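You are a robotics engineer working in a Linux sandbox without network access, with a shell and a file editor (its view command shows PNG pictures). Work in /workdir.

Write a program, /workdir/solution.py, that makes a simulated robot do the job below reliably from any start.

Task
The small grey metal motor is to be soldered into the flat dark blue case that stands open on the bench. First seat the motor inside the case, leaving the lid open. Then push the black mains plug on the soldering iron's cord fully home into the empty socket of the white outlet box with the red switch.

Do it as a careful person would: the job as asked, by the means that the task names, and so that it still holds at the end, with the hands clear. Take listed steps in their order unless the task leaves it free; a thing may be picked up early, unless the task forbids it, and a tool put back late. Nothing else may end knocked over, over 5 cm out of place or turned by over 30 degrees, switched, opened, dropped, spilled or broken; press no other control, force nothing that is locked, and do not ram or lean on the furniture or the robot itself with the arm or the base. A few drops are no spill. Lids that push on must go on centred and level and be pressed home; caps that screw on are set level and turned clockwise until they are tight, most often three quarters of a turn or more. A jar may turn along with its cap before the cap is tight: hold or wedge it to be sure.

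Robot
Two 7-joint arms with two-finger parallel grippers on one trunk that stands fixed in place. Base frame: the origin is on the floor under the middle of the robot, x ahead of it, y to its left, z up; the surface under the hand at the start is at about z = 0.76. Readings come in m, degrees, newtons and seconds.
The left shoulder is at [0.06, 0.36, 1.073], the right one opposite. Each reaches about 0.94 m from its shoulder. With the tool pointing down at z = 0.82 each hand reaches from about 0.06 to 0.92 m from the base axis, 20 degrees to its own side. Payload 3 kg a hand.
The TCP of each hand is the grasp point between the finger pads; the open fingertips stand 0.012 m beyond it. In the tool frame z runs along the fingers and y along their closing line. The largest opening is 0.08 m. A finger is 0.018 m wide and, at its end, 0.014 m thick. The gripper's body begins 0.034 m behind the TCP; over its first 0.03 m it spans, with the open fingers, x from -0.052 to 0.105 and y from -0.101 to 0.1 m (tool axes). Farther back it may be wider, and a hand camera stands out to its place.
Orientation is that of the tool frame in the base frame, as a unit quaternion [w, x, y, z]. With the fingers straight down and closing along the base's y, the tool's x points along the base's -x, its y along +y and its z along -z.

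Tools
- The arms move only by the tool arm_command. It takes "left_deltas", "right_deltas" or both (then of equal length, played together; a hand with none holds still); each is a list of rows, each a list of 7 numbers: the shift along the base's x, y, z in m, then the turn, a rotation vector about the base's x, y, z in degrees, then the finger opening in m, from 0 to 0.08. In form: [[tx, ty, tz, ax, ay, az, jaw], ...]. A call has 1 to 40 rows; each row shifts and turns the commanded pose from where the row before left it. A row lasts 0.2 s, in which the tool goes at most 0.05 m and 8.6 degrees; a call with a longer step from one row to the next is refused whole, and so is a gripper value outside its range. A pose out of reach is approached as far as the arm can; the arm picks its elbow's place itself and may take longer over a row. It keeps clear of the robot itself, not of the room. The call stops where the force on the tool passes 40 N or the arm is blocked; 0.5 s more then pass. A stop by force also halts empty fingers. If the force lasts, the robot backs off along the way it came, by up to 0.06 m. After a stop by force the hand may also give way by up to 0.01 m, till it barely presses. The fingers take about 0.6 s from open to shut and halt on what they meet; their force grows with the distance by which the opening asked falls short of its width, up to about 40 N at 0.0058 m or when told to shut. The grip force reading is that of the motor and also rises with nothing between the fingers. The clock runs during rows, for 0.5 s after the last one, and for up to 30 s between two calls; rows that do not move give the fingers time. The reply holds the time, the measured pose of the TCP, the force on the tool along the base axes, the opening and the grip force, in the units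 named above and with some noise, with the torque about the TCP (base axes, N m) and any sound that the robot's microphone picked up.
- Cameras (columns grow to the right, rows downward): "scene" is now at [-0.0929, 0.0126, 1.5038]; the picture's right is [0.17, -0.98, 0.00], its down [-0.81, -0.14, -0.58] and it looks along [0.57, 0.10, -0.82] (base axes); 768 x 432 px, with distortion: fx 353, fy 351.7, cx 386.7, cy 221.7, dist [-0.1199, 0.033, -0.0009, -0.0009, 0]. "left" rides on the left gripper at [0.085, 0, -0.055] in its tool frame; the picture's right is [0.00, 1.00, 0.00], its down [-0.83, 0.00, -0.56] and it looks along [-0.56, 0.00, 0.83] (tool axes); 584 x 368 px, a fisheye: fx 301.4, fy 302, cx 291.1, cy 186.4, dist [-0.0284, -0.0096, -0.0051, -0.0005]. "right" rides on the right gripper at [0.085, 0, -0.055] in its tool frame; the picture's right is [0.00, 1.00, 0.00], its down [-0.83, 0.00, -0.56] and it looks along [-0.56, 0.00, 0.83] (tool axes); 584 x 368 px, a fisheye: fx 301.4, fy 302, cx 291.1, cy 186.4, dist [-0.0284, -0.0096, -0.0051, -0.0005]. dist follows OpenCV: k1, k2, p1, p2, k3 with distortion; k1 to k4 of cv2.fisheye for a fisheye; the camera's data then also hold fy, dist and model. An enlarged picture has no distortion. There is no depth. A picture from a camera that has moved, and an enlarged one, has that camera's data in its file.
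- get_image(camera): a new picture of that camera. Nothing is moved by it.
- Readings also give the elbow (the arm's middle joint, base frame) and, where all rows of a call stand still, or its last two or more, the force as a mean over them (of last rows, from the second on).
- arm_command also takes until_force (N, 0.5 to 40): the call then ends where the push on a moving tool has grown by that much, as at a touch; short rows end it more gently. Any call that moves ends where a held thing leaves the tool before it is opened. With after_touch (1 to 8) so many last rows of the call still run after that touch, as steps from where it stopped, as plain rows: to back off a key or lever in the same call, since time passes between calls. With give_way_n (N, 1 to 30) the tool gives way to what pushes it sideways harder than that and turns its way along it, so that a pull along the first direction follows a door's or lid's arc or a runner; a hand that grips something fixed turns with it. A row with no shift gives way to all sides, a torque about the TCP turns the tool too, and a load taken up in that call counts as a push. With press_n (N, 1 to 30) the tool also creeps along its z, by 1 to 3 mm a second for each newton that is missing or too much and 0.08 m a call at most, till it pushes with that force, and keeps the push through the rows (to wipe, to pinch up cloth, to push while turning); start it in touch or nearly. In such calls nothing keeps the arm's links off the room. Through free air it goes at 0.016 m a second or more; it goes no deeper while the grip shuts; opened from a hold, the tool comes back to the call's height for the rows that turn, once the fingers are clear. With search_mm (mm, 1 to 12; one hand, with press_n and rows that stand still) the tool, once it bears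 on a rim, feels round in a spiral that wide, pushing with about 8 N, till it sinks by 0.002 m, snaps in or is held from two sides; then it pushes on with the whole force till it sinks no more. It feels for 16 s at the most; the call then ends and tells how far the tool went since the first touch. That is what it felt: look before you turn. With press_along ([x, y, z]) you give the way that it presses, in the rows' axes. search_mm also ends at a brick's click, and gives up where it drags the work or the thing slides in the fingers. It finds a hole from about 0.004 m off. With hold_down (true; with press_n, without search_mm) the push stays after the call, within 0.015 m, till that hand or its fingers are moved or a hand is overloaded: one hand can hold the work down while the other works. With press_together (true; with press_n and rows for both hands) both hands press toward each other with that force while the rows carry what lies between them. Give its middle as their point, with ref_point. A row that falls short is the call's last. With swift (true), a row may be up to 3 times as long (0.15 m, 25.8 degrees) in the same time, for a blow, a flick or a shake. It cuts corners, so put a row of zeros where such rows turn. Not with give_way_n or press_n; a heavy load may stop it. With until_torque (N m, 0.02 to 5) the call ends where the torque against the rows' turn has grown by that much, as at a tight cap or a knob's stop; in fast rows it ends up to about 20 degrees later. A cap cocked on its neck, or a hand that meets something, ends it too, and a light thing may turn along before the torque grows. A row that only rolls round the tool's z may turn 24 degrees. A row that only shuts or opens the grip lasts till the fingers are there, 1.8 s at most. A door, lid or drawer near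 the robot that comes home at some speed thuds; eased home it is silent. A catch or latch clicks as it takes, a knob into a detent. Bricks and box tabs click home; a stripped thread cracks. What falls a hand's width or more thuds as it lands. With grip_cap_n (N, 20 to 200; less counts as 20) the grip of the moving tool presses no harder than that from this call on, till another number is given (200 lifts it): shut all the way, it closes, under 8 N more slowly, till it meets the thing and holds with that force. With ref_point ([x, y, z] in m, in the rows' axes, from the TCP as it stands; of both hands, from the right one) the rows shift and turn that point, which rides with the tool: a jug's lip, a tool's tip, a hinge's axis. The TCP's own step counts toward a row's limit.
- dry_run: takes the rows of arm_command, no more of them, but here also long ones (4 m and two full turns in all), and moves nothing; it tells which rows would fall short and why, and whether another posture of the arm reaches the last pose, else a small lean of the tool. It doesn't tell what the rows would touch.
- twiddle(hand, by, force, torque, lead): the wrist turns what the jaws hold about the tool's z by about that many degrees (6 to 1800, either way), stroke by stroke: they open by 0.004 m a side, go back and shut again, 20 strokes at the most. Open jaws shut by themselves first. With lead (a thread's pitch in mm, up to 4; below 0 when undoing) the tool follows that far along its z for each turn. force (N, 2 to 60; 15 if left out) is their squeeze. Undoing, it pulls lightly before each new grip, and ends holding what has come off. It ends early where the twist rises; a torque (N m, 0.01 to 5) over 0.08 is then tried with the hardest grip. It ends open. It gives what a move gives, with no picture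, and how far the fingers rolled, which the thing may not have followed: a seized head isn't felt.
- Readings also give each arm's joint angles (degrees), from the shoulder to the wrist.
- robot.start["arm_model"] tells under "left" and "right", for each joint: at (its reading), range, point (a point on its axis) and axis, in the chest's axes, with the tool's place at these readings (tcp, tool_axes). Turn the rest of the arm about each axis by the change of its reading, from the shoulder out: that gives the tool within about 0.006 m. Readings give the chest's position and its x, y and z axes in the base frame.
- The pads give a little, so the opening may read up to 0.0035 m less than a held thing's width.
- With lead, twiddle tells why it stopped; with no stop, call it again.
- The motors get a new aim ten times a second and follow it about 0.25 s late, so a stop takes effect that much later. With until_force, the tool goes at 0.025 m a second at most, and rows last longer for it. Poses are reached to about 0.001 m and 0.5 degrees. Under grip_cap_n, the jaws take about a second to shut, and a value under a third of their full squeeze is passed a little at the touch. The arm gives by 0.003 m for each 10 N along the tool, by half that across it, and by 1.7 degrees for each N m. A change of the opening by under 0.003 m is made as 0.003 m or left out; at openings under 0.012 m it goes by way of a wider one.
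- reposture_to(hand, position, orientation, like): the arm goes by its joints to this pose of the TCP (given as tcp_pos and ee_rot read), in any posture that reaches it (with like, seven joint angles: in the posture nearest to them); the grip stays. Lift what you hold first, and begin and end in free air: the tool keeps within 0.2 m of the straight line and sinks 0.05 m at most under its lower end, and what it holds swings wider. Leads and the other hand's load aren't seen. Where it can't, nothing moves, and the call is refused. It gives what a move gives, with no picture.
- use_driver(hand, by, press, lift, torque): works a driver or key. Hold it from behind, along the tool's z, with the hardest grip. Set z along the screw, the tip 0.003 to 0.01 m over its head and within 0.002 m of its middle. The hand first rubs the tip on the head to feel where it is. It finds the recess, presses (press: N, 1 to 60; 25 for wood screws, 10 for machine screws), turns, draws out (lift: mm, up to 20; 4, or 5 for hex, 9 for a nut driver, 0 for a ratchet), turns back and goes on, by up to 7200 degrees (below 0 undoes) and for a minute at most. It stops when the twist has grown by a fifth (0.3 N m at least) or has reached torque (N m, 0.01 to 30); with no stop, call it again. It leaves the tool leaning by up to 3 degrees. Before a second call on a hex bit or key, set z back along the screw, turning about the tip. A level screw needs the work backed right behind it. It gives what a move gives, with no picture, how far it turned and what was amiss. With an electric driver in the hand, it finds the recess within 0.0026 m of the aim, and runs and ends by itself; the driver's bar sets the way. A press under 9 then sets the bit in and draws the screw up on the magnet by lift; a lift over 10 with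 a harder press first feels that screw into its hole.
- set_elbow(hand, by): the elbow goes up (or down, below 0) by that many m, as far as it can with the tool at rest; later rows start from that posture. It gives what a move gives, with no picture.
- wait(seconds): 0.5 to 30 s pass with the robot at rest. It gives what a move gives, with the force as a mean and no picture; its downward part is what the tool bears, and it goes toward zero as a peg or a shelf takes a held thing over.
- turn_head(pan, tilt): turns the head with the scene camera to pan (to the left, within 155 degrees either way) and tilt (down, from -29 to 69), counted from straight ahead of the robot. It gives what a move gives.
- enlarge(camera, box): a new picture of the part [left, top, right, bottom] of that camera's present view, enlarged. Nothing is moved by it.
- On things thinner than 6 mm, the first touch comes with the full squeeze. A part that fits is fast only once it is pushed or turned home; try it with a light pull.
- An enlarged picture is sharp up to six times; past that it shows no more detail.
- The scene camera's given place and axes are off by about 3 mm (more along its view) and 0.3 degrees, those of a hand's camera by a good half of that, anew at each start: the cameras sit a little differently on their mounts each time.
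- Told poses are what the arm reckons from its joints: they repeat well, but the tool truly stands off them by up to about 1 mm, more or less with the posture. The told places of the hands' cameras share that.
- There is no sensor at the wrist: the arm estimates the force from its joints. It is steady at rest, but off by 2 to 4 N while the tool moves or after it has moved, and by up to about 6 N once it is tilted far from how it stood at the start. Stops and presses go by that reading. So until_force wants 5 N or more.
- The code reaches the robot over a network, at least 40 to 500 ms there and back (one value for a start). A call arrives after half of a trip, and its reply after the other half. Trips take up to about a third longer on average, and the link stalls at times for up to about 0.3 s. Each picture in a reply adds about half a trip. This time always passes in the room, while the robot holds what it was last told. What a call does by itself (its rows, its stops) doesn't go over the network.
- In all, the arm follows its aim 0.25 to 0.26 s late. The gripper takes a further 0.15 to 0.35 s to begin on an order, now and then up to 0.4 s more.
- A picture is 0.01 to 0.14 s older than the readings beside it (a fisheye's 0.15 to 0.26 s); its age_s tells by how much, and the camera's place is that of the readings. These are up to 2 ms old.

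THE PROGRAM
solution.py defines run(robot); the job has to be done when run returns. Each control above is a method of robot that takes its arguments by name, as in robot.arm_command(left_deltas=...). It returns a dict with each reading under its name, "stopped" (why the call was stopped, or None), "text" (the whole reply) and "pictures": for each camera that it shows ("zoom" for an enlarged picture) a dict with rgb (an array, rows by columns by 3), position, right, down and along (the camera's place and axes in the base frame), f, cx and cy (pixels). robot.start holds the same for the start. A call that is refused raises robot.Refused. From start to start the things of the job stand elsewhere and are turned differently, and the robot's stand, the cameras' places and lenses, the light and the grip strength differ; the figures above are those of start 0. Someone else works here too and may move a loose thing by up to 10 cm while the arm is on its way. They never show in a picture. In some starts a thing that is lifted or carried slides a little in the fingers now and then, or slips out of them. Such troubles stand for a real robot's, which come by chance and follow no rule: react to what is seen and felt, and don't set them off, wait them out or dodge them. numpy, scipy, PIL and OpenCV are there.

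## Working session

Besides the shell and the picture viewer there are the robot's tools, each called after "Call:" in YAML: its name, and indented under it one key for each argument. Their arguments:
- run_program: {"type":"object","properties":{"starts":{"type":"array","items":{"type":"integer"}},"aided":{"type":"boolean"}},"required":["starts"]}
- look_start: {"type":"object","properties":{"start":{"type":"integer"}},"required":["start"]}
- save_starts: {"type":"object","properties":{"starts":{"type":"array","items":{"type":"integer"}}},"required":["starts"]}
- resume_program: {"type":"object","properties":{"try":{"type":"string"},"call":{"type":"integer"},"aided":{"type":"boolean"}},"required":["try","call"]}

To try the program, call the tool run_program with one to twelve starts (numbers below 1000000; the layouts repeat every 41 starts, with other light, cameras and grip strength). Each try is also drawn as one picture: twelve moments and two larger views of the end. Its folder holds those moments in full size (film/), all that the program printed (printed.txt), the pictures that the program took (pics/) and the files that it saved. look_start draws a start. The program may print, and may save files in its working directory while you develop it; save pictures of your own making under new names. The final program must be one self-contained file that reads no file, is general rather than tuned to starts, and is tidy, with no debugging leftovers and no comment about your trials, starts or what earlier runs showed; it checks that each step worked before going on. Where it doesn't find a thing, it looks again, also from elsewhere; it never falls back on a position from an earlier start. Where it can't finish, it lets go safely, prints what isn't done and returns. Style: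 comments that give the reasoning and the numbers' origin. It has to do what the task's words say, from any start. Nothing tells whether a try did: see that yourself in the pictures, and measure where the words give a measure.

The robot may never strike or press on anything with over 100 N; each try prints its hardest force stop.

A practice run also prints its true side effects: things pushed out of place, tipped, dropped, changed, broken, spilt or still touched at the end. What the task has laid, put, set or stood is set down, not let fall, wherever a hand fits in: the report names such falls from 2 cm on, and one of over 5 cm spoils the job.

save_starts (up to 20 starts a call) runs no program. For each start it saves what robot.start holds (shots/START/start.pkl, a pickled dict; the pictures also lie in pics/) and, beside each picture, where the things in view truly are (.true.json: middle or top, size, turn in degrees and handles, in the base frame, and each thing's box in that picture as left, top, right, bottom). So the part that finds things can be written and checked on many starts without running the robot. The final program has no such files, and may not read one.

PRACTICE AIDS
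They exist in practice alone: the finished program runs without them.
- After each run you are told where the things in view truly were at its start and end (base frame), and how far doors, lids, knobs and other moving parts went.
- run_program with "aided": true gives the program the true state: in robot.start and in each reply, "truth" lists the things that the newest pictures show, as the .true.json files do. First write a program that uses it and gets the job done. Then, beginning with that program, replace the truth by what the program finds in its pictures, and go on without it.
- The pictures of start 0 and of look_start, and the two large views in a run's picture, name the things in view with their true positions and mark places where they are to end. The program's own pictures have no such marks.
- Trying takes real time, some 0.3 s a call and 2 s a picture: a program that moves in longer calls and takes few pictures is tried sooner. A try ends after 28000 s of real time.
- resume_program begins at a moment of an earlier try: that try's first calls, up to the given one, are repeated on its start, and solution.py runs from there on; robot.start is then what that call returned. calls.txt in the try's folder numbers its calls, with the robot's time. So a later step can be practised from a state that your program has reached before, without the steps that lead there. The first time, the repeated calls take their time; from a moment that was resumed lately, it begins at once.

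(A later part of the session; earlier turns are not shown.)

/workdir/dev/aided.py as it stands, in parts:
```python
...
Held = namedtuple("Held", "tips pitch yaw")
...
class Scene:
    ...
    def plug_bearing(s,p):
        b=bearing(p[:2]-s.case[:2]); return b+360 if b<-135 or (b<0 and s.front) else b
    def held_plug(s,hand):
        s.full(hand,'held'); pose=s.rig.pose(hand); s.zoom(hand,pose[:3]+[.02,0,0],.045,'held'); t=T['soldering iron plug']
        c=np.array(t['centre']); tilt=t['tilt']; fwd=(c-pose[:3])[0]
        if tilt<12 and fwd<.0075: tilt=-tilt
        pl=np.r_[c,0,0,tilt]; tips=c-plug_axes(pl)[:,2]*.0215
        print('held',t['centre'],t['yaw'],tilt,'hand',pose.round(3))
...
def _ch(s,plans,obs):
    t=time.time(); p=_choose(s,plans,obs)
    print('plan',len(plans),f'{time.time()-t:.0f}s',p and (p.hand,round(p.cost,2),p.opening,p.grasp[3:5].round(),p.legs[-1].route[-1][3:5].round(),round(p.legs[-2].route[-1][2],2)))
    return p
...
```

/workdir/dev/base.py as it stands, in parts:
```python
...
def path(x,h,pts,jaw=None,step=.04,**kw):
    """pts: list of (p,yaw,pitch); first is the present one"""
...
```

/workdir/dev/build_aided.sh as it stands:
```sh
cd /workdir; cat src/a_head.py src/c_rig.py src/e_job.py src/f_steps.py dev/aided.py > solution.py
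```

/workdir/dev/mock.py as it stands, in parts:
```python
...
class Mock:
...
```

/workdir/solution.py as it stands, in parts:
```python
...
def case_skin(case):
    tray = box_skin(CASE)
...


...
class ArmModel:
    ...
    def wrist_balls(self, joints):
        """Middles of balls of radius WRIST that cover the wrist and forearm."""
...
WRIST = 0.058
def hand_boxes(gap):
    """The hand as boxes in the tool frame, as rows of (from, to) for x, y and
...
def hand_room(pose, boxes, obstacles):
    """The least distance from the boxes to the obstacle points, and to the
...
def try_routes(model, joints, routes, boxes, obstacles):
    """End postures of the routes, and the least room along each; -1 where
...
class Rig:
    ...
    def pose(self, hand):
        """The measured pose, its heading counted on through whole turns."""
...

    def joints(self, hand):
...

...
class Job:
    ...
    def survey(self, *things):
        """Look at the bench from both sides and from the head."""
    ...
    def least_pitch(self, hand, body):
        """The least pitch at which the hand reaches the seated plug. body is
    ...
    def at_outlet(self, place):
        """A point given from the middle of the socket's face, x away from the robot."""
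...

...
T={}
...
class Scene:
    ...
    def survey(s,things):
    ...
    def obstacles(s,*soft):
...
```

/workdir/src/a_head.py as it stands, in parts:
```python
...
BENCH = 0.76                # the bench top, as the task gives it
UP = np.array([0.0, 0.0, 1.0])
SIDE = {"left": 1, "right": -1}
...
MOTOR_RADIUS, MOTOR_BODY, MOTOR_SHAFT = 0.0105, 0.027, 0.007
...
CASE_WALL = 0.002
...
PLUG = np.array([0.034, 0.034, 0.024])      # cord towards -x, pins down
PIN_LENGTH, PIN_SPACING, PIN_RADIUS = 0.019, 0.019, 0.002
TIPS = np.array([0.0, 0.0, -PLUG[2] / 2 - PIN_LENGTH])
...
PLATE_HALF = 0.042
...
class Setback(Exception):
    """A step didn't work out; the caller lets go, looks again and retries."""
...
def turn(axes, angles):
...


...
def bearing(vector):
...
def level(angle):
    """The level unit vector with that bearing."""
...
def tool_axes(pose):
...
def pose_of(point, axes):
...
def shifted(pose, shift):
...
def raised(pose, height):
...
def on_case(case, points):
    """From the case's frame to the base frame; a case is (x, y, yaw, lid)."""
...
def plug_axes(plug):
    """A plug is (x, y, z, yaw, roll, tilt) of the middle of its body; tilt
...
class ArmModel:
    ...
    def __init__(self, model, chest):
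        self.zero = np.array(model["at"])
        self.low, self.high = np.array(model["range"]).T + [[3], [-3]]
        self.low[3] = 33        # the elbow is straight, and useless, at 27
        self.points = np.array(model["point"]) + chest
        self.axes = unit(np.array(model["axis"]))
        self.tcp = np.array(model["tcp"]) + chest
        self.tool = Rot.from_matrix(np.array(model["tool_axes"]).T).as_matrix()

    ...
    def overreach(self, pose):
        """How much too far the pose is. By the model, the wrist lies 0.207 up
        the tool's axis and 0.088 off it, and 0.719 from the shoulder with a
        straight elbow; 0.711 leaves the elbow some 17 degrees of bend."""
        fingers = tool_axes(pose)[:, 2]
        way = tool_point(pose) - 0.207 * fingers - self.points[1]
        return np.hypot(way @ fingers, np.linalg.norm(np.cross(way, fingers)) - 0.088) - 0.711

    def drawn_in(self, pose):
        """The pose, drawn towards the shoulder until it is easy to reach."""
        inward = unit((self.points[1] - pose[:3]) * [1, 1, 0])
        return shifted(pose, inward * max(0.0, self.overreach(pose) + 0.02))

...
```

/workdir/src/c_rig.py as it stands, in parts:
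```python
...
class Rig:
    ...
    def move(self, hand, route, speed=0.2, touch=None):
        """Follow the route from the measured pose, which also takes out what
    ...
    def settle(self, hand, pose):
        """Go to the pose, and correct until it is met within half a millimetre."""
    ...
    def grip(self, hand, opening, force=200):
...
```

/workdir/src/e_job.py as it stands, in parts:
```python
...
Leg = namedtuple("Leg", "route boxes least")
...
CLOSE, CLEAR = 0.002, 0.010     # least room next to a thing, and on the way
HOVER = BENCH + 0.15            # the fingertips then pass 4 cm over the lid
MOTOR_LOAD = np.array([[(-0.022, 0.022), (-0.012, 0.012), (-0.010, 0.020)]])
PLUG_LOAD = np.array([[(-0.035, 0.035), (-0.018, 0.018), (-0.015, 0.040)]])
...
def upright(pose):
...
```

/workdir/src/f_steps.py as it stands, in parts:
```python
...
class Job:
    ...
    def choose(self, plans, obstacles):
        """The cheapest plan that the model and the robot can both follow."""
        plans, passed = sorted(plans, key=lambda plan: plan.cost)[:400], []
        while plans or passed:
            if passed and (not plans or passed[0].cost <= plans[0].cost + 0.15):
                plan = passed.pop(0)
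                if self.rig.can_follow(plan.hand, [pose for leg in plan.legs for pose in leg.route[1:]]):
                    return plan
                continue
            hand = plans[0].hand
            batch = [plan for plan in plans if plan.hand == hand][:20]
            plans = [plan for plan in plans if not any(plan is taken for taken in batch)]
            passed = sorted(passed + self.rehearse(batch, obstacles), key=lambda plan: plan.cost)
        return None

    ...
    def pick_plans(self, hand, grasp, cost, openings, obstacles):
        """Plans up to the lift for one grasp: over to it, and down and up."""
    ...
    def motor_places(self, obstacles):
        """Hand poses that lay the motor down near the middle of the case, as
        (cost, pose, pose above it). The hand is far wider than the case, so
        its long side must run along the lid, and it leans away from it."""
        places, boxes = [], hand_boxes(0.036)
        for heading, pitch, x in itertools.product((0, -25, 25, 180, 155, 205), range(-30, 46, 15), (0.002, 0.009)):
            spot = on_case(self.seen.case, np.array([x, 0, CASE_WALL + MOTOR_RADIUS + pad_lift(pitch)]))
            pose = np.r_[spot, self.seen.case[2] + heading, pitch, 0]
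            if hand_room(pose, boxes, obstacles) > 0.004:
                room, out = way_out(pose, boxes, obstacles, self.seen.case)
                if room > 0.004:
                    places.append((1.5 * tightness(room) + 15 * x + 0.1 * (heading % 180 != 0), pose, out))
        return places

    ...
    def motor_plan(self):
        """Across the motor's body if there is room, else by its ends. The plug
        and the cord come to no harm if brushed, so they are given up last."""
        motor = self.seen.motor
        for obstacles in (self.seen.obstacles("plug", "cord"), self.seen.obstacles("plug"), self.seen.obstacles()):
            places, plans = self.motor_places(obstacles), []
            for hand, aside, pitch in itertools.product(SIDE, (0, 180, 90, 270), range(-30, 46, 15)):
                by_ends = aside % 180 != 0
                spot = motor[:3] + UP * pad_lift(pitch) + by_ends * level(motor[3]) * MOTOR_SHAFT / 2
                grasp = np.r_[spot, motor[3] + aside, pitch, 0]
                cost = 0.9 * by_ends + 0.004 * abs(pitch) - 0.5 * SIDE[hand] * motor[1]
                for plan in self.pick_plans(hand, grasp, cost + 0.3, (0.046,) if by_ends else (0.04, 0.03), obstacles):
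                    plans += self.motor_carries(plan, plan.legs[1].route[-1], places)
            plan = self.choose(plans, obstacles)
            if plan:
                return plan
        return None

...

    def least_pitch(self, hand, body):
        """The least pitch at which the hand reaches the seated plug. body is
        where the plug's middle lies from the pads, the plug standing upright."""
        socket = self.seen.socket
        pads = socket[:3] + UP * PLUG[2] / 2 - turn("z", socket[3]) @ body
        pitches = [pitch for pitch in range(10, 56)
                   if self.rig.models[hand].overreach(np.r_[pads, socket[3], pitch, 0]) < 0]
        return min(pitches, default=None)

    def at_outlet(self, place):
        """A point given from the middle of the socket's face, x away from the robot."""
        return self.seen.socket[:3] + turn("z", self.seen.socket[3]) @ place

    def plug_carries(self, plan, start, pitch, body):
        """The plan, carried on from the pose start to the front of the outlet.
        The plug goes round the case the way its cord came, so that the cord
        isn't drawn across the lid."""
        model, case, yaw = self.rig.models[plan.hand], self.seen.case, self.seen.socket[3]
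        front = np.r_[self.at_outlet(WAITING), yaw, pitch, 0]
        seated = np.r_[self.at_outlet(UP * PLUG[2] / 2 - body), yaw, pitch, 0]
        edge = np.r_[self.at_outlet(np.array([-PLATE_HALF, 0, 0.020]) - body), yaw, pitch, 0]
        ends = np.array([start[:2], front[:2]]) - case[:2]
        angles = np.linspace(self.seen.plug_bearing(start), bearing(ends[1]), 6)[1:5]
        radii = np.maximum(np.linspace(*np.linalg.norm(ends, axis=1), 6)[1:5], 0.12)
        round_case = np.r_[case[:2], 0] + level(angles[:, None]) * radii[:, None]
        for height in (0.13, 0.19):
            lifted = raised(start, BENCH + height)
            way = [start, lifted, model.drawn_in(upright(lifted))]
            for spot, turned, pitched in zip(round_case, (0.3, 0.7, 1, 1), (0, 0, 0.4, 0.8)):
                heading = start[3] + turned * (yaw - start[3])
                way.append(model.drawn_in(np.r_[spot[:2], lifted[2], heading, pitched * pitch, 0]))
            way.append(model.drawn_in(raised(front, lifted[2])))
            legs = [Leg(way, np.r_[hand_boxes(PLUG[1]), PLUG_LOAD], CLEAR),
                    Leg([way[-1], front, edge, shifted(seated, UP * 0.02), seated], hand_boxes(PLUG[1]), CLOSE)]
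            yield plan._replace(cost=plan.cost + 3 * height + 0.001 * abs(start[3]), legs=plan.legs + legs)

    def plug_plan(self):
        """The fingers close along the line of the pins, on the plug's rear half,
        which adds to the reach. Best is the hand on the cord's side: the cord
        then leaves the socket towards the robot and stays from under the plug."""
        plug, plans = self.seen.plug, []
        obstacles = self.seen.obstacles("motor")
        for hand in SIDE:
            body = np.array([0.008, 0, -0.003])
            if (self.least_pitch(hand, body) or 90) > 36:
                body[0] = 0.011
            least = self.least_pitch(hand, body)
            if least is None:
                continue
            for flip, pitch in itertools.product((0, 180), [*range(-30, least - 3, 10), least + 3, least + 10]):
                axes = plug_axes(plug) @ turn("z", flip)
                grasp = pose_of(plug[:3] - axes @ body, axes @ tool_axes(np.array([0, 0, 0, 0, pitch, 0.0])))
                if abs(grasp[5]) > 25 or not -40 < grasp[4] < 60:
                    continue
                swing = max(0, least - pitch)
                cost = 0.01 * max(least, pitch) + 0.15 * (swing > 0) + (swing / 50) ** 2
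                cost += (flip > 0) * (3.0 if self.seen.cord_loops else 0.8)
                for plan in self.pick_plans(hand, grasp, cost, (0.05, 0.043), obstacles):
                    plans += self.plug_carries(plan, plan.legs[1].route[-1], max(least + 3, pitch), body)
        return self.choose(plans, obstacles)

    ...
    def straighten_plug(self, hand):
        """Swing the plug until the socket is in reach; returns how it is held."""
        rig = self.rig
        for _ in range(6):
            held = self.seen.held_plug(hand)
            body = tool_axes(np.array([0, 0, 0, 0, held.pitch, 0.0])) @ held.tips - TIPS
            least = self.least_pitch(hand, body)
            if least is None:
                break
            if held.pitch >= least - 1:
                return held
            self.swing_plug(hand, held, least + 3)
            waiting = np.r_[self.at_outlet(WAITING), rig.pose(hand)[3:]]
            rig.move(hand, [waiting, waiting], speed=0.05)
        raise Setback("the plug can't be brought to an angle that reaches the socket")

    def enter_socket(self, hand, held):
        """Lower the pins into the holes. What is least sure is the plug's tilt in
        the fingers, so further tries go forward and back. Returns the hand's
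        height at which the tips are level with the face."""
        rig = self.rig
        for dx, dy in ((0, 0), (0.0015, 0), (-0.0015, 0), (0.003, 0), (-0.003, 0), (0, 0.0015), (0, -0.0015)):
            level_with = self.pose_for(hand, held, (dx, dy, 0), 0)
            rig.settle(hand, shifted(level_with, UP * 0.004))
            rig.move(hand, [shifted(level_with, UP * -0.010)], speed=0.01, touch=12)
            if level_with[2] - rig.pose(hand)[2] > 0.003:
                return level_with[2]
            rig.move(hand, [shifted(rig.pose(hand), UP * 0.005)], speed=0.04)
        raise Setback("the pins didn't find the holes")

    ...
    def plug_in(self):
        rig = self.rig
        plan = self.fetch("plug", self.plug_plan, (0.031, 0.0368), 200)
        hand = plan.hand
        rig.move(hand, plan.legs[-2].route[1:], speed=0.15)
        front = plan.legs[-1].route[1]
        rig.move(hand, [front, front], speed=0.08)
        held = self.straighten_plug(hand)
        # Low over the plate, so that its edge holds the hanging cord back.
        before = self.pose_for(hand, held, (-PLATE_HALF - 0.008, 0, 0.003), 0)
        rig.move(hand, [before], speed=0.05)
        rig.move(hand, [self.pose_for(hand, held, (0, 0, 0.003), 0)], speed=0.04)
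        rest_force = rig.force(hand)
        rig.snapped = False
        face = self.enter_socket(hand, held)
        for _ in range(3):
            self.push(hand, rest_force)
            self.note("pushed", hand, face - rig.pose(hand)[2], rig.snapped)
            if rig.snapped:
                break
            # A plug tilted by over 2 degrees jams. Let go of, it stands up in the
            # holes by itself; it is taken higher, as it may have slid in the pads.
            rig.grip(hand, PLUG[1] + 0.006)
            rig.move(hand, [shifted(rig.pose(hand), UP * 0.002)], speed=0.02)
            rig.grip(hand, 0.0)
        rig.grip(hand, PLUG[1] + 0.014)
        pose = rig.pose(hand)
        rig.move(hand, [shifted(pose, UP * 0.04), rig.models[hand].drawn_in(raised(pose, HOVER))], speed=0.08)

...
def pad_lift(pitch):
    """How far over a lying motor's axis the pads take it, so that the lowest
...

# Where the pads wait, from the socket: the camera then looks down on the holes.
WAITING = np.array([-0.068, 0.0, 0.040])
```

```bash
cd /workdir; python3 - <<'E'
p='src/a_head.py'; s=open(p).read()
s=s.replace("0.711 leaves the elbow some 17 degrees of bend","0.716 leaves the elbow some 11 degrees of bend").replace("- 0.088) - 0.711","- 0.088) - 0.716").replace("self.overreach(pose) + 0.02)","self.overreach(pose) + 0.025)")
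open(p,'w').write(s)
p='src/f_steps.py'; s=open(p).read()
s=s.replace('''        for heading, pitch, x in itertools.product((0, -25, 25, 180, 155, 205), range(-30, 46, 15), (0.002, 0.009)):
            spot = on_case(self.seen.case, np.array([x, 0, CASE_WALL + MOTOR_RADIUS + pad_lift(pitch)]))
''','''        for heading, pitch, x in itertools.product((0, -25, 25, 180, 155, 205), MOTOR_PITCHES, (0.002, 0.008, 0.013)):
            height = CASE_WALL + MOTOR_RADIUS + pad_lift(pitch)
            spot = on_case(self.seen.case, np.array([x, 0, height]) + MOTOR_AHEAD * level(heading))
''')
s=s.replace('''(0, 180, 90, 270), range(-30, 46, 15)):''','''(0, 180, 90, 270), MOTOR_PITCHES):''')
s=s.replace('''                spot = motor[:3] + UP * pad_lift(pitch) + by_ends * level(motor[3]) * MOTOR_SHAFT / 2
''','''                spot = motor[:3] + UP * pad_lift(pitch) + level(motor[3]) * MOTOR_SHAFT / 2
                spot += (not by_ends) * MOTOR_AHEAD * level(motor[3] + aside)
''')
s=s.replace("[*range(-30, least - 3, 10), least + 3, least + 10]","[*range(-30, least - 3, 5), least + 4, least + 10]").replace("max(least + 3, pitch)","max(least + 4, pitch)").replace("held, least + 3)","held, least + 4)").replace("if held.pitch >= least - 1:","if held.pitch >= least:")
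s=s.replace("[:400], []","[:600], []")
open(p,'w').write(s)
p='src/e_job.py'; s=open(p).read()
s=s.replace("MOTOR_LOAD =","MOTOR_PITCHES = (-30, -20, -10, 0, 15, 30, 45)\nMOTOR_AHEAD = 0.004             # pads off the motor's middle: more room at the lid\nMOTOR_LOAD =")
open(p,'w').write(s)
p='dev/aided.py'; s=open(p).read()
s=s.replace("(p.hand,round(p.cost,2),p.opening,p.grasp[3:5].round(),p.legs[-1].route[-1][3:5].round(),round(p.legs[-2].route[-1][2],2))","f'{p.hand} {p.cost:.2f} {p.opening} {p.grasp[3:5].round()} {p.legs[-1].route[-1][3:5].round()} {p.legs[-2].route[-1][2]:.2f}'")
open(p,'w').write(s)
E
sh dev/build_aided.sh; time python3 dev/mock.py 2>&1 | paste - - | tail -70
```

```text
0 plan 1264 0s right 0.53 0.04 [-128.  -20.] [-93. -20.] 0.89	   plan 28 0s left 1.72 0.05 [-50.  32.] [ 0. 32.] 0.89
1 plan 938 0s left 0.67 0.04 [191. -10.] [198. -20.] 0.89	   plan 36 0s left 1.98 0.05 [ 10. -20.] [ 0. 32.] 0.89
2 plan 960 0s left 0.73 0.04 [ 88. -20.] [ -5. -20.] 0.89	   plan 152 0s left 0.94 0.05 [104.  32.] [ 0. 32.] 0.89
3 plan 1104 0s right 0.51 0.04 [-46. -20.] [-107.  -20.] 0.89	   plan 88 0s left 0.91 0.05 [-33.  32.] [ 0. 32.] 0.89
4 plan 192 0s left 1.05 0.04 [ 87. -10.] [-46. -10.] 0.89	   plan 24 0s left 2.73 0.043 [-16. -25.] [ 0. 32.] 0.89
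5 plan 1230 0s left 0.36 0.04 [ 99. -20.] [ 99. -20.] 0.89	   plan 124 0s left 1.09 0.05 [91. 20.] [ 0. 32.] 0.89
6 plan 1112 0s left 0.53 0.04 [108. -20.] [ 55. -20.] 0.89	   plan 40 0s right 2.28 0.05 [-31. -15.] [ 0. 39.] 0.89
7 plan 650 0s left 0.40 0.04 [ 55. -20.] [116. -20.] 0.89	   plan 56 0s left 1.75 0.05 [81. 32.] [ 0. 32.] 0.89
8 plan 501 0s left 0.56 0.04 [ -4. -20.] [169. -20.] 0.89	   plan 24 0s left 1.07 0.05 [235.  24.] [ 0. 24.] 0.89
9 plan 272 0s left 1.18 0.04 [-71. -10.] [ 12. -10.] 0.89	   plan 24 0s left 1.03 0.05 [ 1. 32.] [ 0. 32.] 0.89
10 plan 357 0s left 1.62 0.046 [ 99. -20.] [277. -20.] 0.89	   plan 80 0s left 1.24 0.05 [94.  5.] [ 0. 32.] 0.89
11 plan 776 0s right 1.17 0.04 [-107.  -10.] [-91. -10.] 0.89	   plan 104 0s left 1.26 0.05 [245.  32.] [ 0. 32.] 0.89
12 plan 852 0s left 0.86 0.04 [ 46. -10.] [ 67. -10.] 0.89	   plan 56 0s left 0.90 0.05 [22. 32.] [ 0. 32.] 0.89
13 plan 618 0s left 0.49 0.04 [ 40. -20.] [ 64. -20.] 0.89	   plan 92 0s left 1.16 0.05 [166.  20.] [ 0. 32.] 0.89
14 plan 552 0s right 0.62 0.04 [-155.  -20.] [-128.  -20.] 0.89	   plan 72 0s right 0.86 0.05 [-91.  22.] [ 0. 22.] 0.89
15 plan 1248 0s left 0.45 0.04 [256. -20.] [241. -20.] 0.89	   plan 28 0s right 2.03 0.05 [-144.   10.] [ 0. 28.] 0.89
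16 plan 696 0s right 0.74 0.04 [-202.  -20.] [-53. -20.] 0.89	   plan 144 0s left 0.84 0.05 [95. 24.] [ 0. 24.] 0.89
17 plan 626 0s left 0.49 0.04 [214. -20.] [167. -20.] 0.89	   plan 120 1s None
18 plan 1072 0s right 0.59 0.04 [-107.  -20.] [-177.  -20.] 0.89	   plan 100 0s left 1.14 0.05 [168.  20.] [ 0. 32.] 0.89
19 plan 972 0s right 0.72 0.04 [-209.  -20.] [-116.  -20.] 0.89	   plan 116 0s right 1.28 0.05 [-226.   39.] [ 0. 39.] 0.89
20 plan 1124 0s left 0.52 0.04 [ 37. -20.] [ 84. -20.] 0.89	   plan 76 0s left 1.25 0.05 [149.  10.] [ 0. 32.] 0.89
21 plan 15 0s left 3.01 0.046 [ 25. -30.] [214. -20.] 0.89	   plan 60 0s left 2.77 0.043 [ 73. -30.] [ 0. 32.] 0.89
22 plan 622 0s left 1.48 0.04 [258. -20.] [211. -20.] 0.89	   plan 92 0s right 1.41 0.05 [-202.   10.] [ 0. 28.] 0.95
23 plan 19 0s left 2.66 0.04 [152. -10.] [ 91. -20.] 0.89	   plan 128 1s None
24 plan 246 0s left 1.08 0.04 [-49. -10.] [-31. -10.] 0.89	   plan 96 0s left 1.49 0.05 [184.  30.] [ 0. 51.] 0.89
25 plan 1144 0s left 0.51 0.04 [293. -20.] [242. -20.] 0.89	   plan 84 0s left 1.18 0.05 [135.  15.] [ 0. 32.] 0.89
26 plan 960 1s right 0.82 0.04 [-84. -20.] [ 16. -20.] 0.89	   plan 104 0s left 0.88 0.05 [-29.  32.] [ 0. 32.] 0.89
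27 plan 763 0s left 1.53 0.04 [186. -20.] [202. -20.] 0.89	   plan 96 0s left 1.33 0.05 [211.  10.] [ 0. 32.] 0.89
28 plan 1072 0s left 0.50 0.04 [259. -20.] [201. -20.] 0.89	   plan 156 0s right 0.91 0.05 [-74.  28.] [ 0. 28.] 0.89
29 plan 890 0s left 1.54 0.04 [-69. -20.] [ 54. -20.] 0.89	   plan 48 0s left 1.53 0.05 [202.  -0.] [ 0. 32.] 0.89
real	0m38.573s
user	0m38.733s
sys	0m0.032s
```

```bash
cd /workdir; cat > dev/t1.py <<'E'
import sys; sys.path.insert(0,'dev')
from mock import *
from solution import *
S.Scene.full=lambda *a:None; S.Scene.zoom=lambda *a:None
for n,h in((17,'right'),(23,'left'),(24,'left')):
    S.T.clear(); j=S.Job(Mock(n)); j.survey(); m=j.rig.models[h]; obs=j.seen.obstacles(); print(n,j.seen.case,j.seen.socket)
    body=np.array([.011,0,-.003]); print(j.least_pitch(h,body))
    for pitch in(40,44,48,52,56,60):
        o=[]
        for dx,dy,dz in((-.011,0,.015),(-.011,0,.036),(-.055,0,.02),(-.055,0.03,.02),(-.055,0,.036),(-.068,0,.04),(-.068,0,.07)):
            p=np.r_[j.at_outlet(np.array([dx,dy,dz])),0,pitch,0]
            q,r=try_routes(m,j.rig.joints(h),[[j.rig.pose(h),np.r_[.75,p[1],.95,0,0,0],p+[-.05,0,.1,0,0,0],p]],[hand_boxes(.034)],obs[obs[:,2]<.792].tolist() and np.r_[obs[:3],[[0,2,.8]]*3])
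            b=m.wrist_balls(q)[0]; d=np.linalg.norm(b[:,None]-obs,axis=2).min(1)-WRIST
            o.append(f"{m.overreach(p)*1000:.0f}/h{hand_room(p,hand_boxes(.034),obs[:len(case_skin(j.seen.case))])*1000:.0f}/w{d.min()*1000:.0f}({d.argmin()})")
        print(pitch,*o)
E
python3 dev/t1.py
```

```text
17 [ 7.42e-01 -1.55e-01  1.67e+02  9.50e+01] [ 0.935 -0.11   0.801  0.   ]
40
40 -0/h24/w22(6) -4/h29/w42(6) -42/h-13/w24(6) -33/h7/w29(6) -46/h-4/w40(6) -58/h-8/w46(6) -63/h18/w75(6)
44 -4/h22/w13(6) -9/h24/w34(6) -46/h-13/w19(6) -37/h1/w24(6) -50/h-9/w34(6) -63/h-11/w42(6) -68/h13/w70(6)
48 -7/h21/w4(6) -12/h20/w25(6) -49/h-13/w14(6) -39/h-3/w20(6) -53/h-13/w29(6) -66/h-9/w38(6) -72/h8/w65(6)
52 -9/h13/w-5(6) -14/h19/w16(6) -50/h-13/w10(6) -41/h-7/w16(6) -55/h-13/w24(6) -68/h-10/w34(6) -74/h4/w60(6)
56 -9/h4/w-13(6) -15/h19/w8(6) -51/h-12/w7(6) -42/h-11/w14(6) -55/h-11/w20(6) -68/h-11/w30(6) -76/h-1/w56(6)
60 -9/h-4/w-22(6) -15/h14/w-1(6) -51/h-16/w4(6) -42/h-16/w12(6) -55/h-11/w16(6) -68/h-10/w27(6) -76/h-4/w51(6)
23 [7.99e-01 5.10e-02 6.60e+01 9.50e+01] [0.935 0.09  0.801 0.   ]
47
40 6/h12/w62(6) 2/h27/w76(6) -36/h-3/w52(6) -46/h18/w73(6) -39/h5/w64(6) -52/h3/w65(6) -57/h30/w90(6)
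44 2/h6/w55(6) -3/h21/w69(6) -40/h-5/w45(6) -49/h14/w66(6) -43/h2/w57(6) -56/h-0/w57(6) -62/h30/w83(6)
48 -1/h1/w48(6) -6/h15/w62(6) -43/h-7/w38(6) -52/h11/w59(6) -46/h-1/w49(6) -59/h-1/w49(6) -65/h27/w75(6)
52 -3/h-2/w42(6) -8/h9/w54(6) -44/h-8/w30(6) -53/h7/w53(6) -48/h-4/w42(6) -61/h-2/w41(6) -68/h24/w66(6)
56 -4/h-5/w35(6) -9/h4/w47(6) -45/h-11/w23(6) -54/h3/w46(6) -49/h-5/w34(6) -62/h-5/w33(6) -69/h21/w58(6)
60 -4/h-8/w28(7) -9/h1/w40(6) -45/h-15/w16(6) -54/h-1/w41(6) -50/h-8/w26(6) -63/h-6/w26(6) -70/h18/w50(6)
24 [  0.662   0.207 -31.     95.   ] [0.935 0.09  0.801 0.   ]
47
40 5/h30/w68(4) 2/h30/w87(4) -36/h30/w77(0) -46/h30/w64(0) -39/h30/w87(0) -52/h30/w84(0) -57/h30/w107(0)
44 2/h30/w64(4) -3/h30/w89(4) -40/h30/w66(0) -49/h30/w53(0) -43/h30/w77(0) -56/h30/w74(0) -62/h30/w97(0)
48 -1/h30/w65(4) -6/h30/w88(4) -43/h30/w58(0) -52/h30/w44(0) -47/h30/w68(0) -59/h30/w66(0) -65/h30/w88(0)
52 -3/h30/w64(4) -8/h30/w83(0) -45/h30/w51(0) -53/h30/w36(0) -49/h30/w61(0) -61/h30/w59(0) -68/h30/w82(0)
56 -4/h30/w63(4) -9/h30/w76(0) -45/h30/w46(0) -54/h30/w29(0) -50/h30/w56(0) -62/h30/w55(0) -69/h30/w78(0)
60 -4/h30/w59(0) -9/h30/w72(0) -45/h30/w42(0) -54/h30/w22(0) -50/h30/w52(0) -63/h30/w49(0) -70/h30/w74(0)
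```

```bash
cd /workdir; python3 - <<'E'
p='src/f_steps.py'; s=open(p).read()
a=s.index("    def least_pitch("); b=s.index("    def enter_socket(")
new='''    def at_outlet(self, place):
        """A point given from the middle of the socket's face, x away from the robot."""
        return self.seen.socket[:3] + turn("z", self.seen.socket[3]) @ place

    def pose_for(self, held, tips, tilt=0.0):
        """The hand pose that brings the pins' tips to a place at the outlet, the
        plug being tilted by so much (pins forward)."""
        pose = np.r_[0, 0, 0, self.seen.socket[3] - held.yaw, held.pitch + tilt, 0]
        pose[:3] = self.at_outlet(np.array(tips)) - tool_axes(pose) @ held.tips
        return pose

    def least_pitch(self, hand, held, slack=0.0):
        """The least pitch at which the hand, swung about the pads, would reach
        the plug in the socket. Past 56 degrees the reach grows no more."""
        seated = self.pose_for(held, (0, 0, -PIN_LENGTH))
        pitches = [pitch for pitch in range(10, 57)
                   if self.rig.models[hand].overreach(np.r_[seated[:4], pitch, 0]) < slack]
        return min(pitches, default=None)

    def roomiest(self, poses):
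        """The first of the poses at the outlet that has room, else the best."""
        lid = case_skin(self.seen.case)
        rooms = [hand_room(pose, hand_boxes(PLUG[1]), lid) for pose in poses]
        return int(np.argmax(np.minimum(rooms, 0.012)))

    def waiting_pose(self, pitch):
        """Before the outlet, where the hand's camera looks down on the holes."""
        poses = [np.r_[self.at_outlet(np.array(place)), self.seen.socket[3], pitch, 0] for place in
                 ((-0.068, 0, 0.045), (-0.068, 0.03, 0.045), (-0.068, -0.03, 0.045), (-0.06, 0, 0.08))]
        return poses[self.roomiest(poses)]

    def swing_route(self, held, wanted):
        """The poses that swing the plug between the pads by pushing its pins
        against the plate's front edge: an arc about the tips, which stay 9 mm
        under the plate's top. It goes 25 degrees at most before the next look."""
        pitch = np.clip(held.pitch + 40, wanted - 10, wanted + 2)
        first = pitch - held.pitch
        last = max(first - 25, pitch - wanted) - 3      # pads and arm give by 3 degrees
        routes = []
        for y in (0, 0.028, -0.028):
            wall = np.array([-PLATE_HALF - PIN_RADIUS, y, -0.009])
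            route = [self.pose_for(held, wall - [0.005, 0, 0], first)]
            for tilt in np.linspace(first, last, 5):
                swung = held._replace(pitch=pitch - tilt, tips=turn("y", tilt - first) @ held.tips)
                route.append(self.pose_for(swung, wall + [0.0005, 0, 0], tilt))
            routes.append(route)
        return routes[self.roomiest([route[0] for route in routes])]

    def plug_carries(self, plan, start, held, wanted):
        """The plan, carried on from the pose start to the socket. The plug goes
        round the case the way its cord came, so that the cord isn't drawn
        across the lid."""
        model, case, boxes = self.rig.models[plan.hand], self.seen.case, hand_boxes(PLUG[1])
        waiting = self.waiting_pose(max(wanted, held.pitch))
        edge = self.swing_route(held, wanted)[0] if held.pitch < wanted - 4 else waiting
        ready = held_as(tool_axes(np.r_[0, 0, 0, 0, held.pitch, 0.0]) @ held.tips, waiting[4])
        # The last 8 mm are left out: the lid gives that much and springs no harm.
        ending = [waiting, edge, waiting, self.pose_for(ready, (0, 0, 0.015)), self.pose_for(ready, (0, 0, -0.011))]
        ends = np.array([start[:2], waiting[:2]]) - case[:2]
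        angles = np.linspace(self.seen.plug_bearing(start), bearing(ends[1]), 6)[1:5]
        radii = np.maximum(np.linspace(*np.linalg.norm(ends, axis=1), 6)[1:5], 0.12)
        round_case = case[:2] + level(angles[:, None])[:, :2] * radii[:, None]
        for height in (0.13, 0.19):
            lifted = raised(start, BENCH + height)
            way = [start, lifted, model.drawn_in(upright(lifted))]
            for spot, turned, pitched in zip(round_case, (0.3, 0.7, 1, 1), (0, 0, 0.4, 0.8)):
                heading = start[3] + turned * (waiting[3] - start[3])
                way.append(model.drawn_in(np.r_[spot, lifted[2], heading, pitched * waiting[4], 0]))
            way.append(raised(waiting, lifted[2]))
            legs = [Leg(way, np.r_[boxes, PLUG_LOAD], CLEAR), Leg([way[-1], *ending], boxes, 0.001)]
            yield plan._replace(cost=plan.cost + 3 * height + 0.001 * abs(start[3]), legs=plan.legs + legs)

    def plug_plan(self):
        """The fingers close along the line of the pins, on the plug's rear half,
        which adds to the reach. Best is the hand on the cord's side: the cord
        then leaves the socket towards the robot and stays from under the plug."""
        plug, plans = self.seen.plug, []
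        obstacles = self.seen.obstacles("motor")
        for hand in SIDE:
            body = np.array([0.008, 0, -0.003])         # the plug's middle from the pads
            if (self.least_pitch(hand, held_as(body + TIPS, 0)) or 90) > 36:
                body = np.array([0.013, 0, -0.004])
            least = self.least_pitch(hand, held_as(body + TIPS, 0))
            if least is None:
                continue
            for flip, pitch in itertools.product((0, 180), [*range(-30, least - 4, 5), least + 2, least + 4, least + 10]):
                axes = plug_axes(plug) @ turn("z", flip)
                grasp = pose_of(plug[:3] - axes @ body, axes @ tool_axes(np.r_[0, 0, 0, 0, pitch, 0.0]))
                if abs(grasp[5]) > 25 or not -40 < grasp[4] < 60:
                    continue
                swing = max(0, least - pitch)
                cost = 0.01 * least + 0.01 * abs(pitch - least - 4) * (swing == 0) + 0.15 * (swing > 0) + (swing / 50) ** 2
                cost += (flip > 0) * (3.0 if self.seen.cord_loops else 0.8)
                for plan in self.pick_plans(hand, grasp, cost, (0.05, 0.043), obstacles):
                    plans += self.plug_carries(plan, plan.legs[1].route[-1], held_as(body + TIPS, pitch),
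                                               least + 4 if swing else pitch)
        return self.choose(plans, obstacles)

    def straighten_plug(self, hand):
        """Swing the plug until the socket is in reach; returns how it is held.
        In the lightest grip it turns at about 7 N on the pins."""
        rig = self.rig
        for _ in range(6):
            held = self.seen.held_plug(hand)
            least = self.least_pitch(hand, held, 0.0012)
            if least is None:
                break
            if held.pitch >= least:
                return held
            route = self.swing_route(held, least + 5)
            rig.grip(hand, 0.0, 20)
            rig.move(hand, [raised(route[0], rig.pose(hand)[2])], speed=0.05)
            rig.settle(hand, route[0])
            rig.move(hand, route[1:], speed=0.008, touch=22)
            rig.move(hand, [shifted(rig.pose(hand), -0.008 * level(route[0][3]))], speed=0.04)
            rig.grip(hand, 0.0)
            waiting = self.waiting_pose(rig.pose(hand)[4])
            rig.move(hand, [waiting, waiting], speed=0.05)
        raise Setback("the plug can't be brought to an angle that reaches the socket")

'''
s=s[:a]+new+s[b:]
s=s.replace("self.pose_for(hand, held, (dx, dy, 0), 0)","self.pose_for(held, (dx, dy, 0))")
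a=s.index("        # Low over the plate"); b=s.index("        rest_force = rig.force")
s=s[:a]+'''        # Low over the plate if there is room: its edge then holds the cord back.
        before = [self.pose_for(held, tips) for tips in ((-0.05, 0, 0.003), (-0.045, 0.025, 0.003), (-0.01, 0, 0.025))]
        rig.move(hand, [before[self.roomiest(before)]], speed=0.05)
        rig.move(hand, [self.pose_for(held, (0, 0, 0.003))], speed=0.04)
'''+s[b:]
s=s[:s.index("# Where the pads wait")]+'''def held_as(tips, pitch):
    """The hold on an upright plug whose tips lie there from the pads."""
    return Held(tool_axes(np.r_[0, 0, 0, 0, pitch, 0.0]).T @ tips, pitch, 0.0)


'''
open(p,'w').write(s)
p='src/a_head.py'; s=open(p).read()
s=s.replace("self.low[3] = 33 ","self.low[3] = 31 "); open(p,'w').write(s)
E
sh dev/build_aided.sh; time python3 dev/mock.py 17 23 24 1 6 22| paste - - | tail -70
```

```text
17 plan 626 0s left 0.49 0.04 [214. -20.] [167. -20.] 0.89	   plan 120 0s right 1.05 0.05 [-162.   40.] [ 0. 40.] 0.89
23 plan 19 0s left 2.66 0.04 [152. -10.] [ 91. -20.] 0.89	   plan 128 0s left 1.12 0.05 [24. 46.] [ 0. 46.] 0.89
24 plan 246 0s left 1.08 0.04 [-49. -10.] [-31. -10.] 0.89	   plan 96 0s left 1.34 0.05 [184.  30.] [ 0. 48.] 0.89
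1 plan 938 0s left 0.67 0.04 [191. -10.] [198. -20.] 0.89	   plan 40 0s left 1.92 0.05 [ 10. -20.] [ 0. 32.] 0.89
6 plan 1112 0s left 0.53 0.04 [108. -20.] [ 55. -20.] 0.89	   plan 40 0s right 2.00 0.05 [-31. -15.] [ 0. 39.] 0.89
22 plan 622 0s left 1.48 0.04 [258. -20.] [211. -20.] 0.89	   plan 88 0s right 1.61 0.05 [-202.   10.] [ 0. 28.] 0.95
real	0m8.221s
user	0m8.338s
sys	0m0.053s
```

Call:
run_program:
  starts: [0,1,20,23]
  aided: true

```text
start 0: the program ran to its end; ended at 124 s after 96 calls; force stops 0; side effects: none; picture: runs/014_start0/film.png
truly, at the start (base frame, m): small motor middle [0.346, -0.038, 0.77], turned 52.0 degrees; flat bit case middle [0.641, 0.039, 0.768], turned -93.0 degrees; soldering iron plug middle [0.57, 0.124, 0.781], turned 40.0 degrees; socket middle [0.885, 0.04, 0.79], turned -90.0 degrees; blue bottle cap middle [0.75, -0.295, 0.871], turned -90.0 degrees; steel parts dish middle [0.67, -0.18, 0.77], turned -90.0 degrees; white solvent dish middle [0.59, -0.29, 0.777], turned -90.0 degrees; large screwdriver middle [0.71, 0.335, 0.771], turned -15.0 degrees; soldering iron cord middle [0.589, 0.292, 0.765]; bit case lid middle [0.643, 0.083, 0.816], turned to 95.0 degrees (shut 0.0, open 95.0); nipper handle middle [0.715, 0.34, 0.778], turned to 29.8 degrees (shut 0.0, open 30.0); small screwdriver middle [0.733, 0.292, 0.767], turned -18.0 degrees; alcohol bottle middle [0.75, -0.295, 0.818], turned -90.0 degrees; wire nippers middle [0.708, 0.387, 0.767], turned 5.0 degrees; spliced stiff wire middle [0.772, -0.194, 0.763], turned -82.0 degrees; red test probe middle [0.77, 0.368, 0.77], turned -137.0 degrees
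truly, at the end (base frame, m): small motor middle [0.643, 0.04, 0.775], turned 87.0 degrees; flat bit case middle [0.641, 0.039, 0.768], turned -93.0 degrees; soldering iron plug middle [0.885, 0.04, 0.804], turned 90.0 degrees; socket middle [0.885, 0.04, 0.79], turned -90.0 degrees; blue bottle cap middle [0.75, -0.295, 0.871], turned -90.0 degrees; bit case lid middle [0.643, 0.083, 0.816], turned to 95.0 degrees (shut 0.0, open 95.0); steel parts dish middle [0.67, -0.18, 0.77], turned -90.0 degrees; large screwdriver middle [0.71, 0.335, 0.771], turned -15.0 degrees; soldering iron cord middle [0.689, 0.293, 0.77]; white solvent dish middle [0.59, -0.29, 0.777], turned -90.0 degrees; nipper handle middle [0.715, 0.34, 0.778], turned to 29.8 degrees (shut 0.0, open 30.0); alcohol bottle middle [0.75, -0.295, 0.818], turned -90.0 degrees; small screwdriver middle [0.733, 0.292, 0.767], turned -18.0 degrees; spliced stiff wire middle [0.772, -0.194, 0.763], turned -82.0 degrees; wire nippers middle [0.708, 0.387, 0.767], turned 5.0 degrees; red test probe middle [0.77, 0.368, 0.77], turned -137.0 degrees
truly, parts that move: bit case lid turns from 0 (shut) to 95 (open) degrees: 95 at the start, 95 to 95 on the way, 95 at the end; nipper handle turns from 0 (shut) to 30 (open) degrees: 29.8 at the start, 29.8 to 29.8 on the way, 29.8 at the end; iron temperature wheel turns from -125 (shut) to 125 (open) degrees: 25 at the start, 25 to 25 on the way, 25 at the end; bench outlet switch turns from -12 (shut) to 12 (open) degrees: -12 at the start, -12 to -12 on the way, -12 at the end; stand solder reel turns from -720 (shut) to 720 (open) degrees: 0 at the start, 0 to 0 on the way, 0 at the end; cells drawer slides from 0 (shut) to 105 (open) mm: 0 at the start,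 0 to 0 on the way, 0 at the end; tweezer leaf turns from 0 (shut) to 3 (open) degrees: 3.2 at the start, 3.2 to 3.2 on the way, 3.2 at the end
plan 1264 1s right 0.66 0.04 [ 52. -20.] [-93. -20.] 0.89
plan 1264 1s right 0.53 0.04 [-128.  -20.] [-93. -20.] 0.89
plan 1264 1s right 0.43 0.04 [-128.  -20.] [-93. -20.] 0.89
plan 76 1s left 1.62 0.05 [-50.  32.] [ 0. 32.] 0.89
plan 76 1s left 1.52 0.05 [-50.  32.] [ 0. 32.] 0.89
held [0.825, 0.04, 0.834] 90.0 1 hand [ 8.1700e-01  4.0000e-02  8.4700e-01 -3.2000e-02  3.2158e+01 -1.1000e-01]
pushed [0.0193 1.    ] [0.885, 0.04, 0.804] 0

start 1: the program ran to its end; ended at 44 s after 34 calls; force stops 0; side effects: none; picture: runs/014_start1/film.png
truly, at the start (base frame, m): small motor middle [0.337, 0.071, 0.77], turned 11.0 degrees; flat bit case middle [0.607, 0.088, 0.768], turned -162.0 degrees; soldering iron plug middle [0.696, 0.156, 0.781], turned -80.0 degrees; socket middle [0.885, 0.04, 0.79], turned -90.0 degrees; blue bottle cap middle [0.75, -0.295, 0.871], turned -90.0 degrees; steel parts dish middle [0.67, -0.18, 0.77], turned -90.0 degrees; white solvent dish middle [0.59, -0.29, 0.777], turned -90.0 degrees; bit case lid middle [0.649, 0.102, 0.816], turned to 95.0 degrees (shut 0.0, open 95.0); alcohol bottle middle [0.75, -0.295, 0.818], turned -90.0 degrees; soldering iron cord middle [0.593, 0.296, 0.764]; large screwdriver middle [0.71, 0.335, 0.771], turned -15.0 degrees; spliced stiff wire middle [0.772, -0.194, 0.763], turned -82.0 degrees; test lamp middle [0.84, -0.145, 0.784], turned -85.0 degrees; nipper handle middle [0.715, 0.34, 0.778], turned to 29.8 degrees (shut 0.0, open 30.0); wire nippers middle [0.708, 0.387, 0.767], turned 5.0 degrees; small screwdriver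 middle [0.733, 0.292, 0.767], turned -18.0 degrees
truly, at the end (base frame, m): small motor middle [0.29, 0.009, 0.771], turned 64.0 degrees; flat bit case middle [0.607, 0.088, 0.768], turned -162.0 degrees; soldering iron plug middle [0.696, 0.156, 0.781], turned -80.0 degrees; socket middle [0.885, 0.04, 0.79], turned -90.0 degrees; bit case lid middle [0.649, 0.102, 0.816], turned to 95.0 degrees (shut 0.0, open 95.0); soldering iron cord middle [0.593, 0.296, 0.764]; large screwdriver middle [0.71, 0.335, 0.771], turned -15.0 degrees; steel parts dish middle [0.67, -0.18, 0.77], turned -90.0 degrees; white solvent dish middle [0.59, -0.29, 0.777], turned -90.0 degrees
truly, parts that move: bit case lid turns from 0 (shut) to 95 (open) degrees: 95 at the start, 95 to 95 on the way, 95 at the end; nipper handle turns from 0 (shut) to 30 (open) degrees: 29.8 at the start, 29.8 to 29.8 on the way, 29.8 at the end; iron temperature wheel turns from -125 (shut) to 125 (open) degrees: 25 at the start, 25 to 25 on the way, 25 at the end; bench outlet switch turns from -12 (shut) to 12 (open) degrees: -12 at the start, -12 to -12 on the way, -12 at the end
plan 938 1s left 0.67 0.04 [191. -10.] [198. -20.] 0.89
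plan 938 1s left 0.55 0.04 [191. -10.] [198. -20.] 0.89
SETBACK the fingers didn't close on the motor as they should

start 20: the program ran to its end; ended at 228 s after 156 calls; force stops 0; side effects: none; picture: runs/014_start20/film.png
truly, at the start (base frame, m): small motor middle [0.292, 0.102, 0.77], turned -143.0 degrees; flat bit case middle [0.554, 0.136, 0.768], turned 84.0 degrees; soldering iron plug middle [0.73, 0.04, 0.781], turned 59.0 degrees; socket middle [0.885, 0.04, 0.79], turned -90.0 degrees; bit case lid middle [0.549, 0.092, 0.816], turned to 95.0 degrees (shut 0.0, open 95.0); steel parts dish middle [0.67, -0.18, 0.77], turned -90.0 degrees; white solvent dish middle [0.59, -0.29, 0.777], turned -90.0 degrees; soldering iron cord middle [0.61, 0.28, 0.765]; large screwdriver middle [0.71, 0.335, 0.771], turned -15.0 degrees; blue bottle cap middle [0.75, -0.295, 0.871], turned -90.0 degrees; nipper handle middle [0.715, 0.34, 0.778], turned to 29.8 degrees (shut 0.0, open 30.0); small screwdriver middle [0.733, 0.292, 0.767], turned -18.0 degrees; alcohol bottle middle [0.75, -0.295, 0.818], turned -90.0 degrees; spliced stiff wire middle [0.772, -0.194, 0.763], turned -82.0 degrees; wire nippers middle [0.708, 0.387, 0.767], turned 5.0 degrees
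truly, at the end (base frame, m): small motor middle [0.556, 0.139, 0.775], turned -96.0 degrees; flat bit case middle [0.554, 0.136, 0.768], turned 84.0 degrees; soldering iron plug middle [0.885, 0.04, 0.808], turned -90.0 degrees; socket middle [0.885, 0.04, 0.79], turned -90.0 degrees; blue bottle cap middle [0.75, -0.295, 0.871], turned -90.0 degrees; soldering iron cord middle [0.625, 0.281, 0.767]; bit case lid middle [0.549, 0.092, 0.816], turned to 95.0 degrees (shut 0.0, open 95.0); steel parts dish middle [0.67, -0.18, 0.77], turned -90.0 degrees; large screwdriver middle [0.71, 0.335, 0.771], turned -15.0 degrees; white solvent dish middle [0.59, -0.29, 0.777], turned -90.0 degrees; nipper handle middle [0.715, 0.34, 0.778], turned to 29.8 degrees (shut 0.0, open 30.0); alcohol bottle middle [0.75, -0.295, 0.818], turned -90.0 degrees; small screwdriver middle [0.733, 0.292, 0.767], turned -18.0 degrees; spliced stiff wire middle [0.772, -0.194, 0.763], turned -82.0 degrees; wire nippers middle [0.708, 0.387, 0.767], turned 5.0 degrees; red test probe middle [0.77, 0.368, 0.77], turned -137.0 degrees
truly, parts that move: bit case lid turns from 0 (shut) to 95 (open) degrees: 95 at the start, 95 to 95 on the way, 95 at the end; nipper handle turns from 0 (shut) to 30 (open) degrees: 29.8 at the start, 29.8 to 29.8 on the way, 29.8 at the end; iron temperature wheel turns from -125 (shut) to 125 (open) degrees: 25 at the start, 25 to 25 on the way, 25 at the end; bench outlet switch turns from -12 (shut) to 12 (open) degrees: -12 at the start, -12 to -12 on the way, -12 at the end; tweezer leaf turns from 0 (shut) to 3 (open) degrees: 3.2 at the start, 3.2 to 3.2 on the way, 3.2 at the end; stand solder reel turns from -720 (shut) to 720 (open) degrees: 0 at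 the start, 0 to 0 on the way, 0 at the end; capacitors drawer slides from 0 (shut) to 105 (open) mm: 0 at the start, 0 to 0 on the way, 0 at the end; cells drawer slides from 0 (shut) to 105 (open) mm: 0 at the start, 0 to 0 on the way, 0 at the end
plan 1124 1s left 0.52 0.04 [ 37. -20.] [ 84. -20.] 0.89
plan 1124 1s left 0.41 0.04 [ 37. -20.] [ 84. -20.] 0.89
plan 160 1s left 1.19 0.05 [149.  10.] [ 0. 32.] 0.89
plan 160 1s left 1.10 0.05 [149.  10.] [ 0. 32.] 0.89
held [0.829, 0.04, 0.838] -89.0 21 hand [ 0.817  0.039  0.846 -0.157 31.938  0.284]
held [0.824, 0.04, 0.834] -90.0 -6 hand [8.1700e-01 4.0000e-02 8.4600e-01 3.4000e-02 3.4189e+01 1.1000e-01]
pushed [0.0053 0.    ] [0.881, 0.04, 0.817] 12
pushed [0.0079 0.    ] [0.884, 0.04, 0.813] 3
pushed [0.0108 0.    ] [0.885, 0.04, 0.808] 1

start 23: the program ran to its end; ended at 39 s after 35 calls; force stops 0; side effects: none; picture: runs/014_start23/film.png
truly, at the start (base frame, m): small motor middle [0.658, 0.058, 0.77], turned -28.0 degrees; flat bit case middle [0.799, 0.051, 0.768], turned 66.0 degrees; soldering iron plug middle [0.672, 0.144, 0.781], turned -66.0 degrees; socket middle [0.935, 0.09, 0.79], turned -90.0 degrees; blue bottle cap middle [0.8, -0.245, 0.871], turned -90.0 degrees; large screwdriver middle [0.76, 0.385, 0.771], turned -15.0 degrees; soldering iron cord middle [0.628, 0.331, 0.765]; white solvent dish middle [0.64, -0.24, 0.777], turned -90.0 degrees; alcohol bottle middle [0.8, -0.245, 0.818], turned -90.0 degrees; steel parts dish middle [0.72, -0.13, 0.77], turned -90.0 degrees; nipper handle middle [0.766, 0.39, 0.778], turned to 29.8 degrees (shut 0.0, open 30.0); wire nippers middle [0.758, 0.437, 0.767], turned 5.0 degrees; small screwdriver middle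 [0.783, 0.342, 0.767], turned -18.0 degrees; bit case lid middle [0.781, 0.011, 0.816], turned to 95.0 degrees (shut 0.0, open 95.0); spliced stiff wire middle [0.822, -0.144, 0.763], turned -82.0 degrees; red test probe middle [0.82, 0.418, 0.77], turned -137.0 degrees
truly, at the end (base frame, m): small motor middle [0.646, 0.069, 0.771], turned -27.0 degrees; flat bit case middle [0.799, 0.051, 0.768], turned 66.0 degrees; soldering iron plug middle [0.672, 0.144, 0.781], turned -66.0 degrees; socket middle [0.935, 0.09, 0.79], turned -90.0 degrees; bit case lid middle [0.781, 0.011, 0.816], turned to 95.0 degrees (shut 0.0, open 95.0); steel parts dish middle [0.72, -0.13, 0.77], turned -90.0 degrees; soldering iron cord middle [0.628, 0.331, 0.765]; spliced stiff wire middle [0.822, -0.144, 0.763], turned -82.0 degrees; bench outlet switch middle [0.936, 0.024, 0.796], turned to -12.0 degrees (shut -12.0, open 12.0); test lamp middle [0.89, -0.095, 0.784], turned -85.0 degrees; white solvent dish middle [0.64, -0.24, 0.777], turned -90.0 degrees; small screwdriver middle [0.783, 0.342, 0.767], turned -18.0 degrees; large screwdriver middle [0.76, 0.385, 0.771], turned -15.0 degrees; nipper handle middle [0.766, 0.39, 0.778], turned to 29.8 degrees (shut 0.0, open 30.0); alcohol bottle middle [0.8, -0.245, 0.818], turned -90.0 degrees; blue bottle cap middle [0.8, -0.245, 0.871], turned -90.0 degrees
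truly, parts that move: nipper handle turns from 0 (shut) to 30 (open) degrees: 29.8 at the start, 29.8 to 29.8 on the way, 29.8 at the end; bit case lid turns from 0 (shut) to 95 (open) degrees: 95 at the start, 95 to 95 on the way, 95 at the end; iron temperature wheel turns from -125 (shut) to 125 (open) degrees: 25 at the start, 25 to 25 on the way, 25 at the end; bench outlet switch turns from -12 (shut) to 12 (open) degrees: -12 at the start, -12 to -12 on the way, -12 at the end
plan 19 1s left 2.66 0.04 [152. -10.] [ 91. -20.] 0.89
plan 19 1s left 2.57 0.04 [152. -10.] [ 91. -20.] 0.89
38.1 arm_command ['stopped in row 5 (left hand): the held thing left the tool; the commanded pose is now the measured one']
SETBACK stopped in row 5 (left hand): the held thing left the tool; the commanded pose is now the measured one
```

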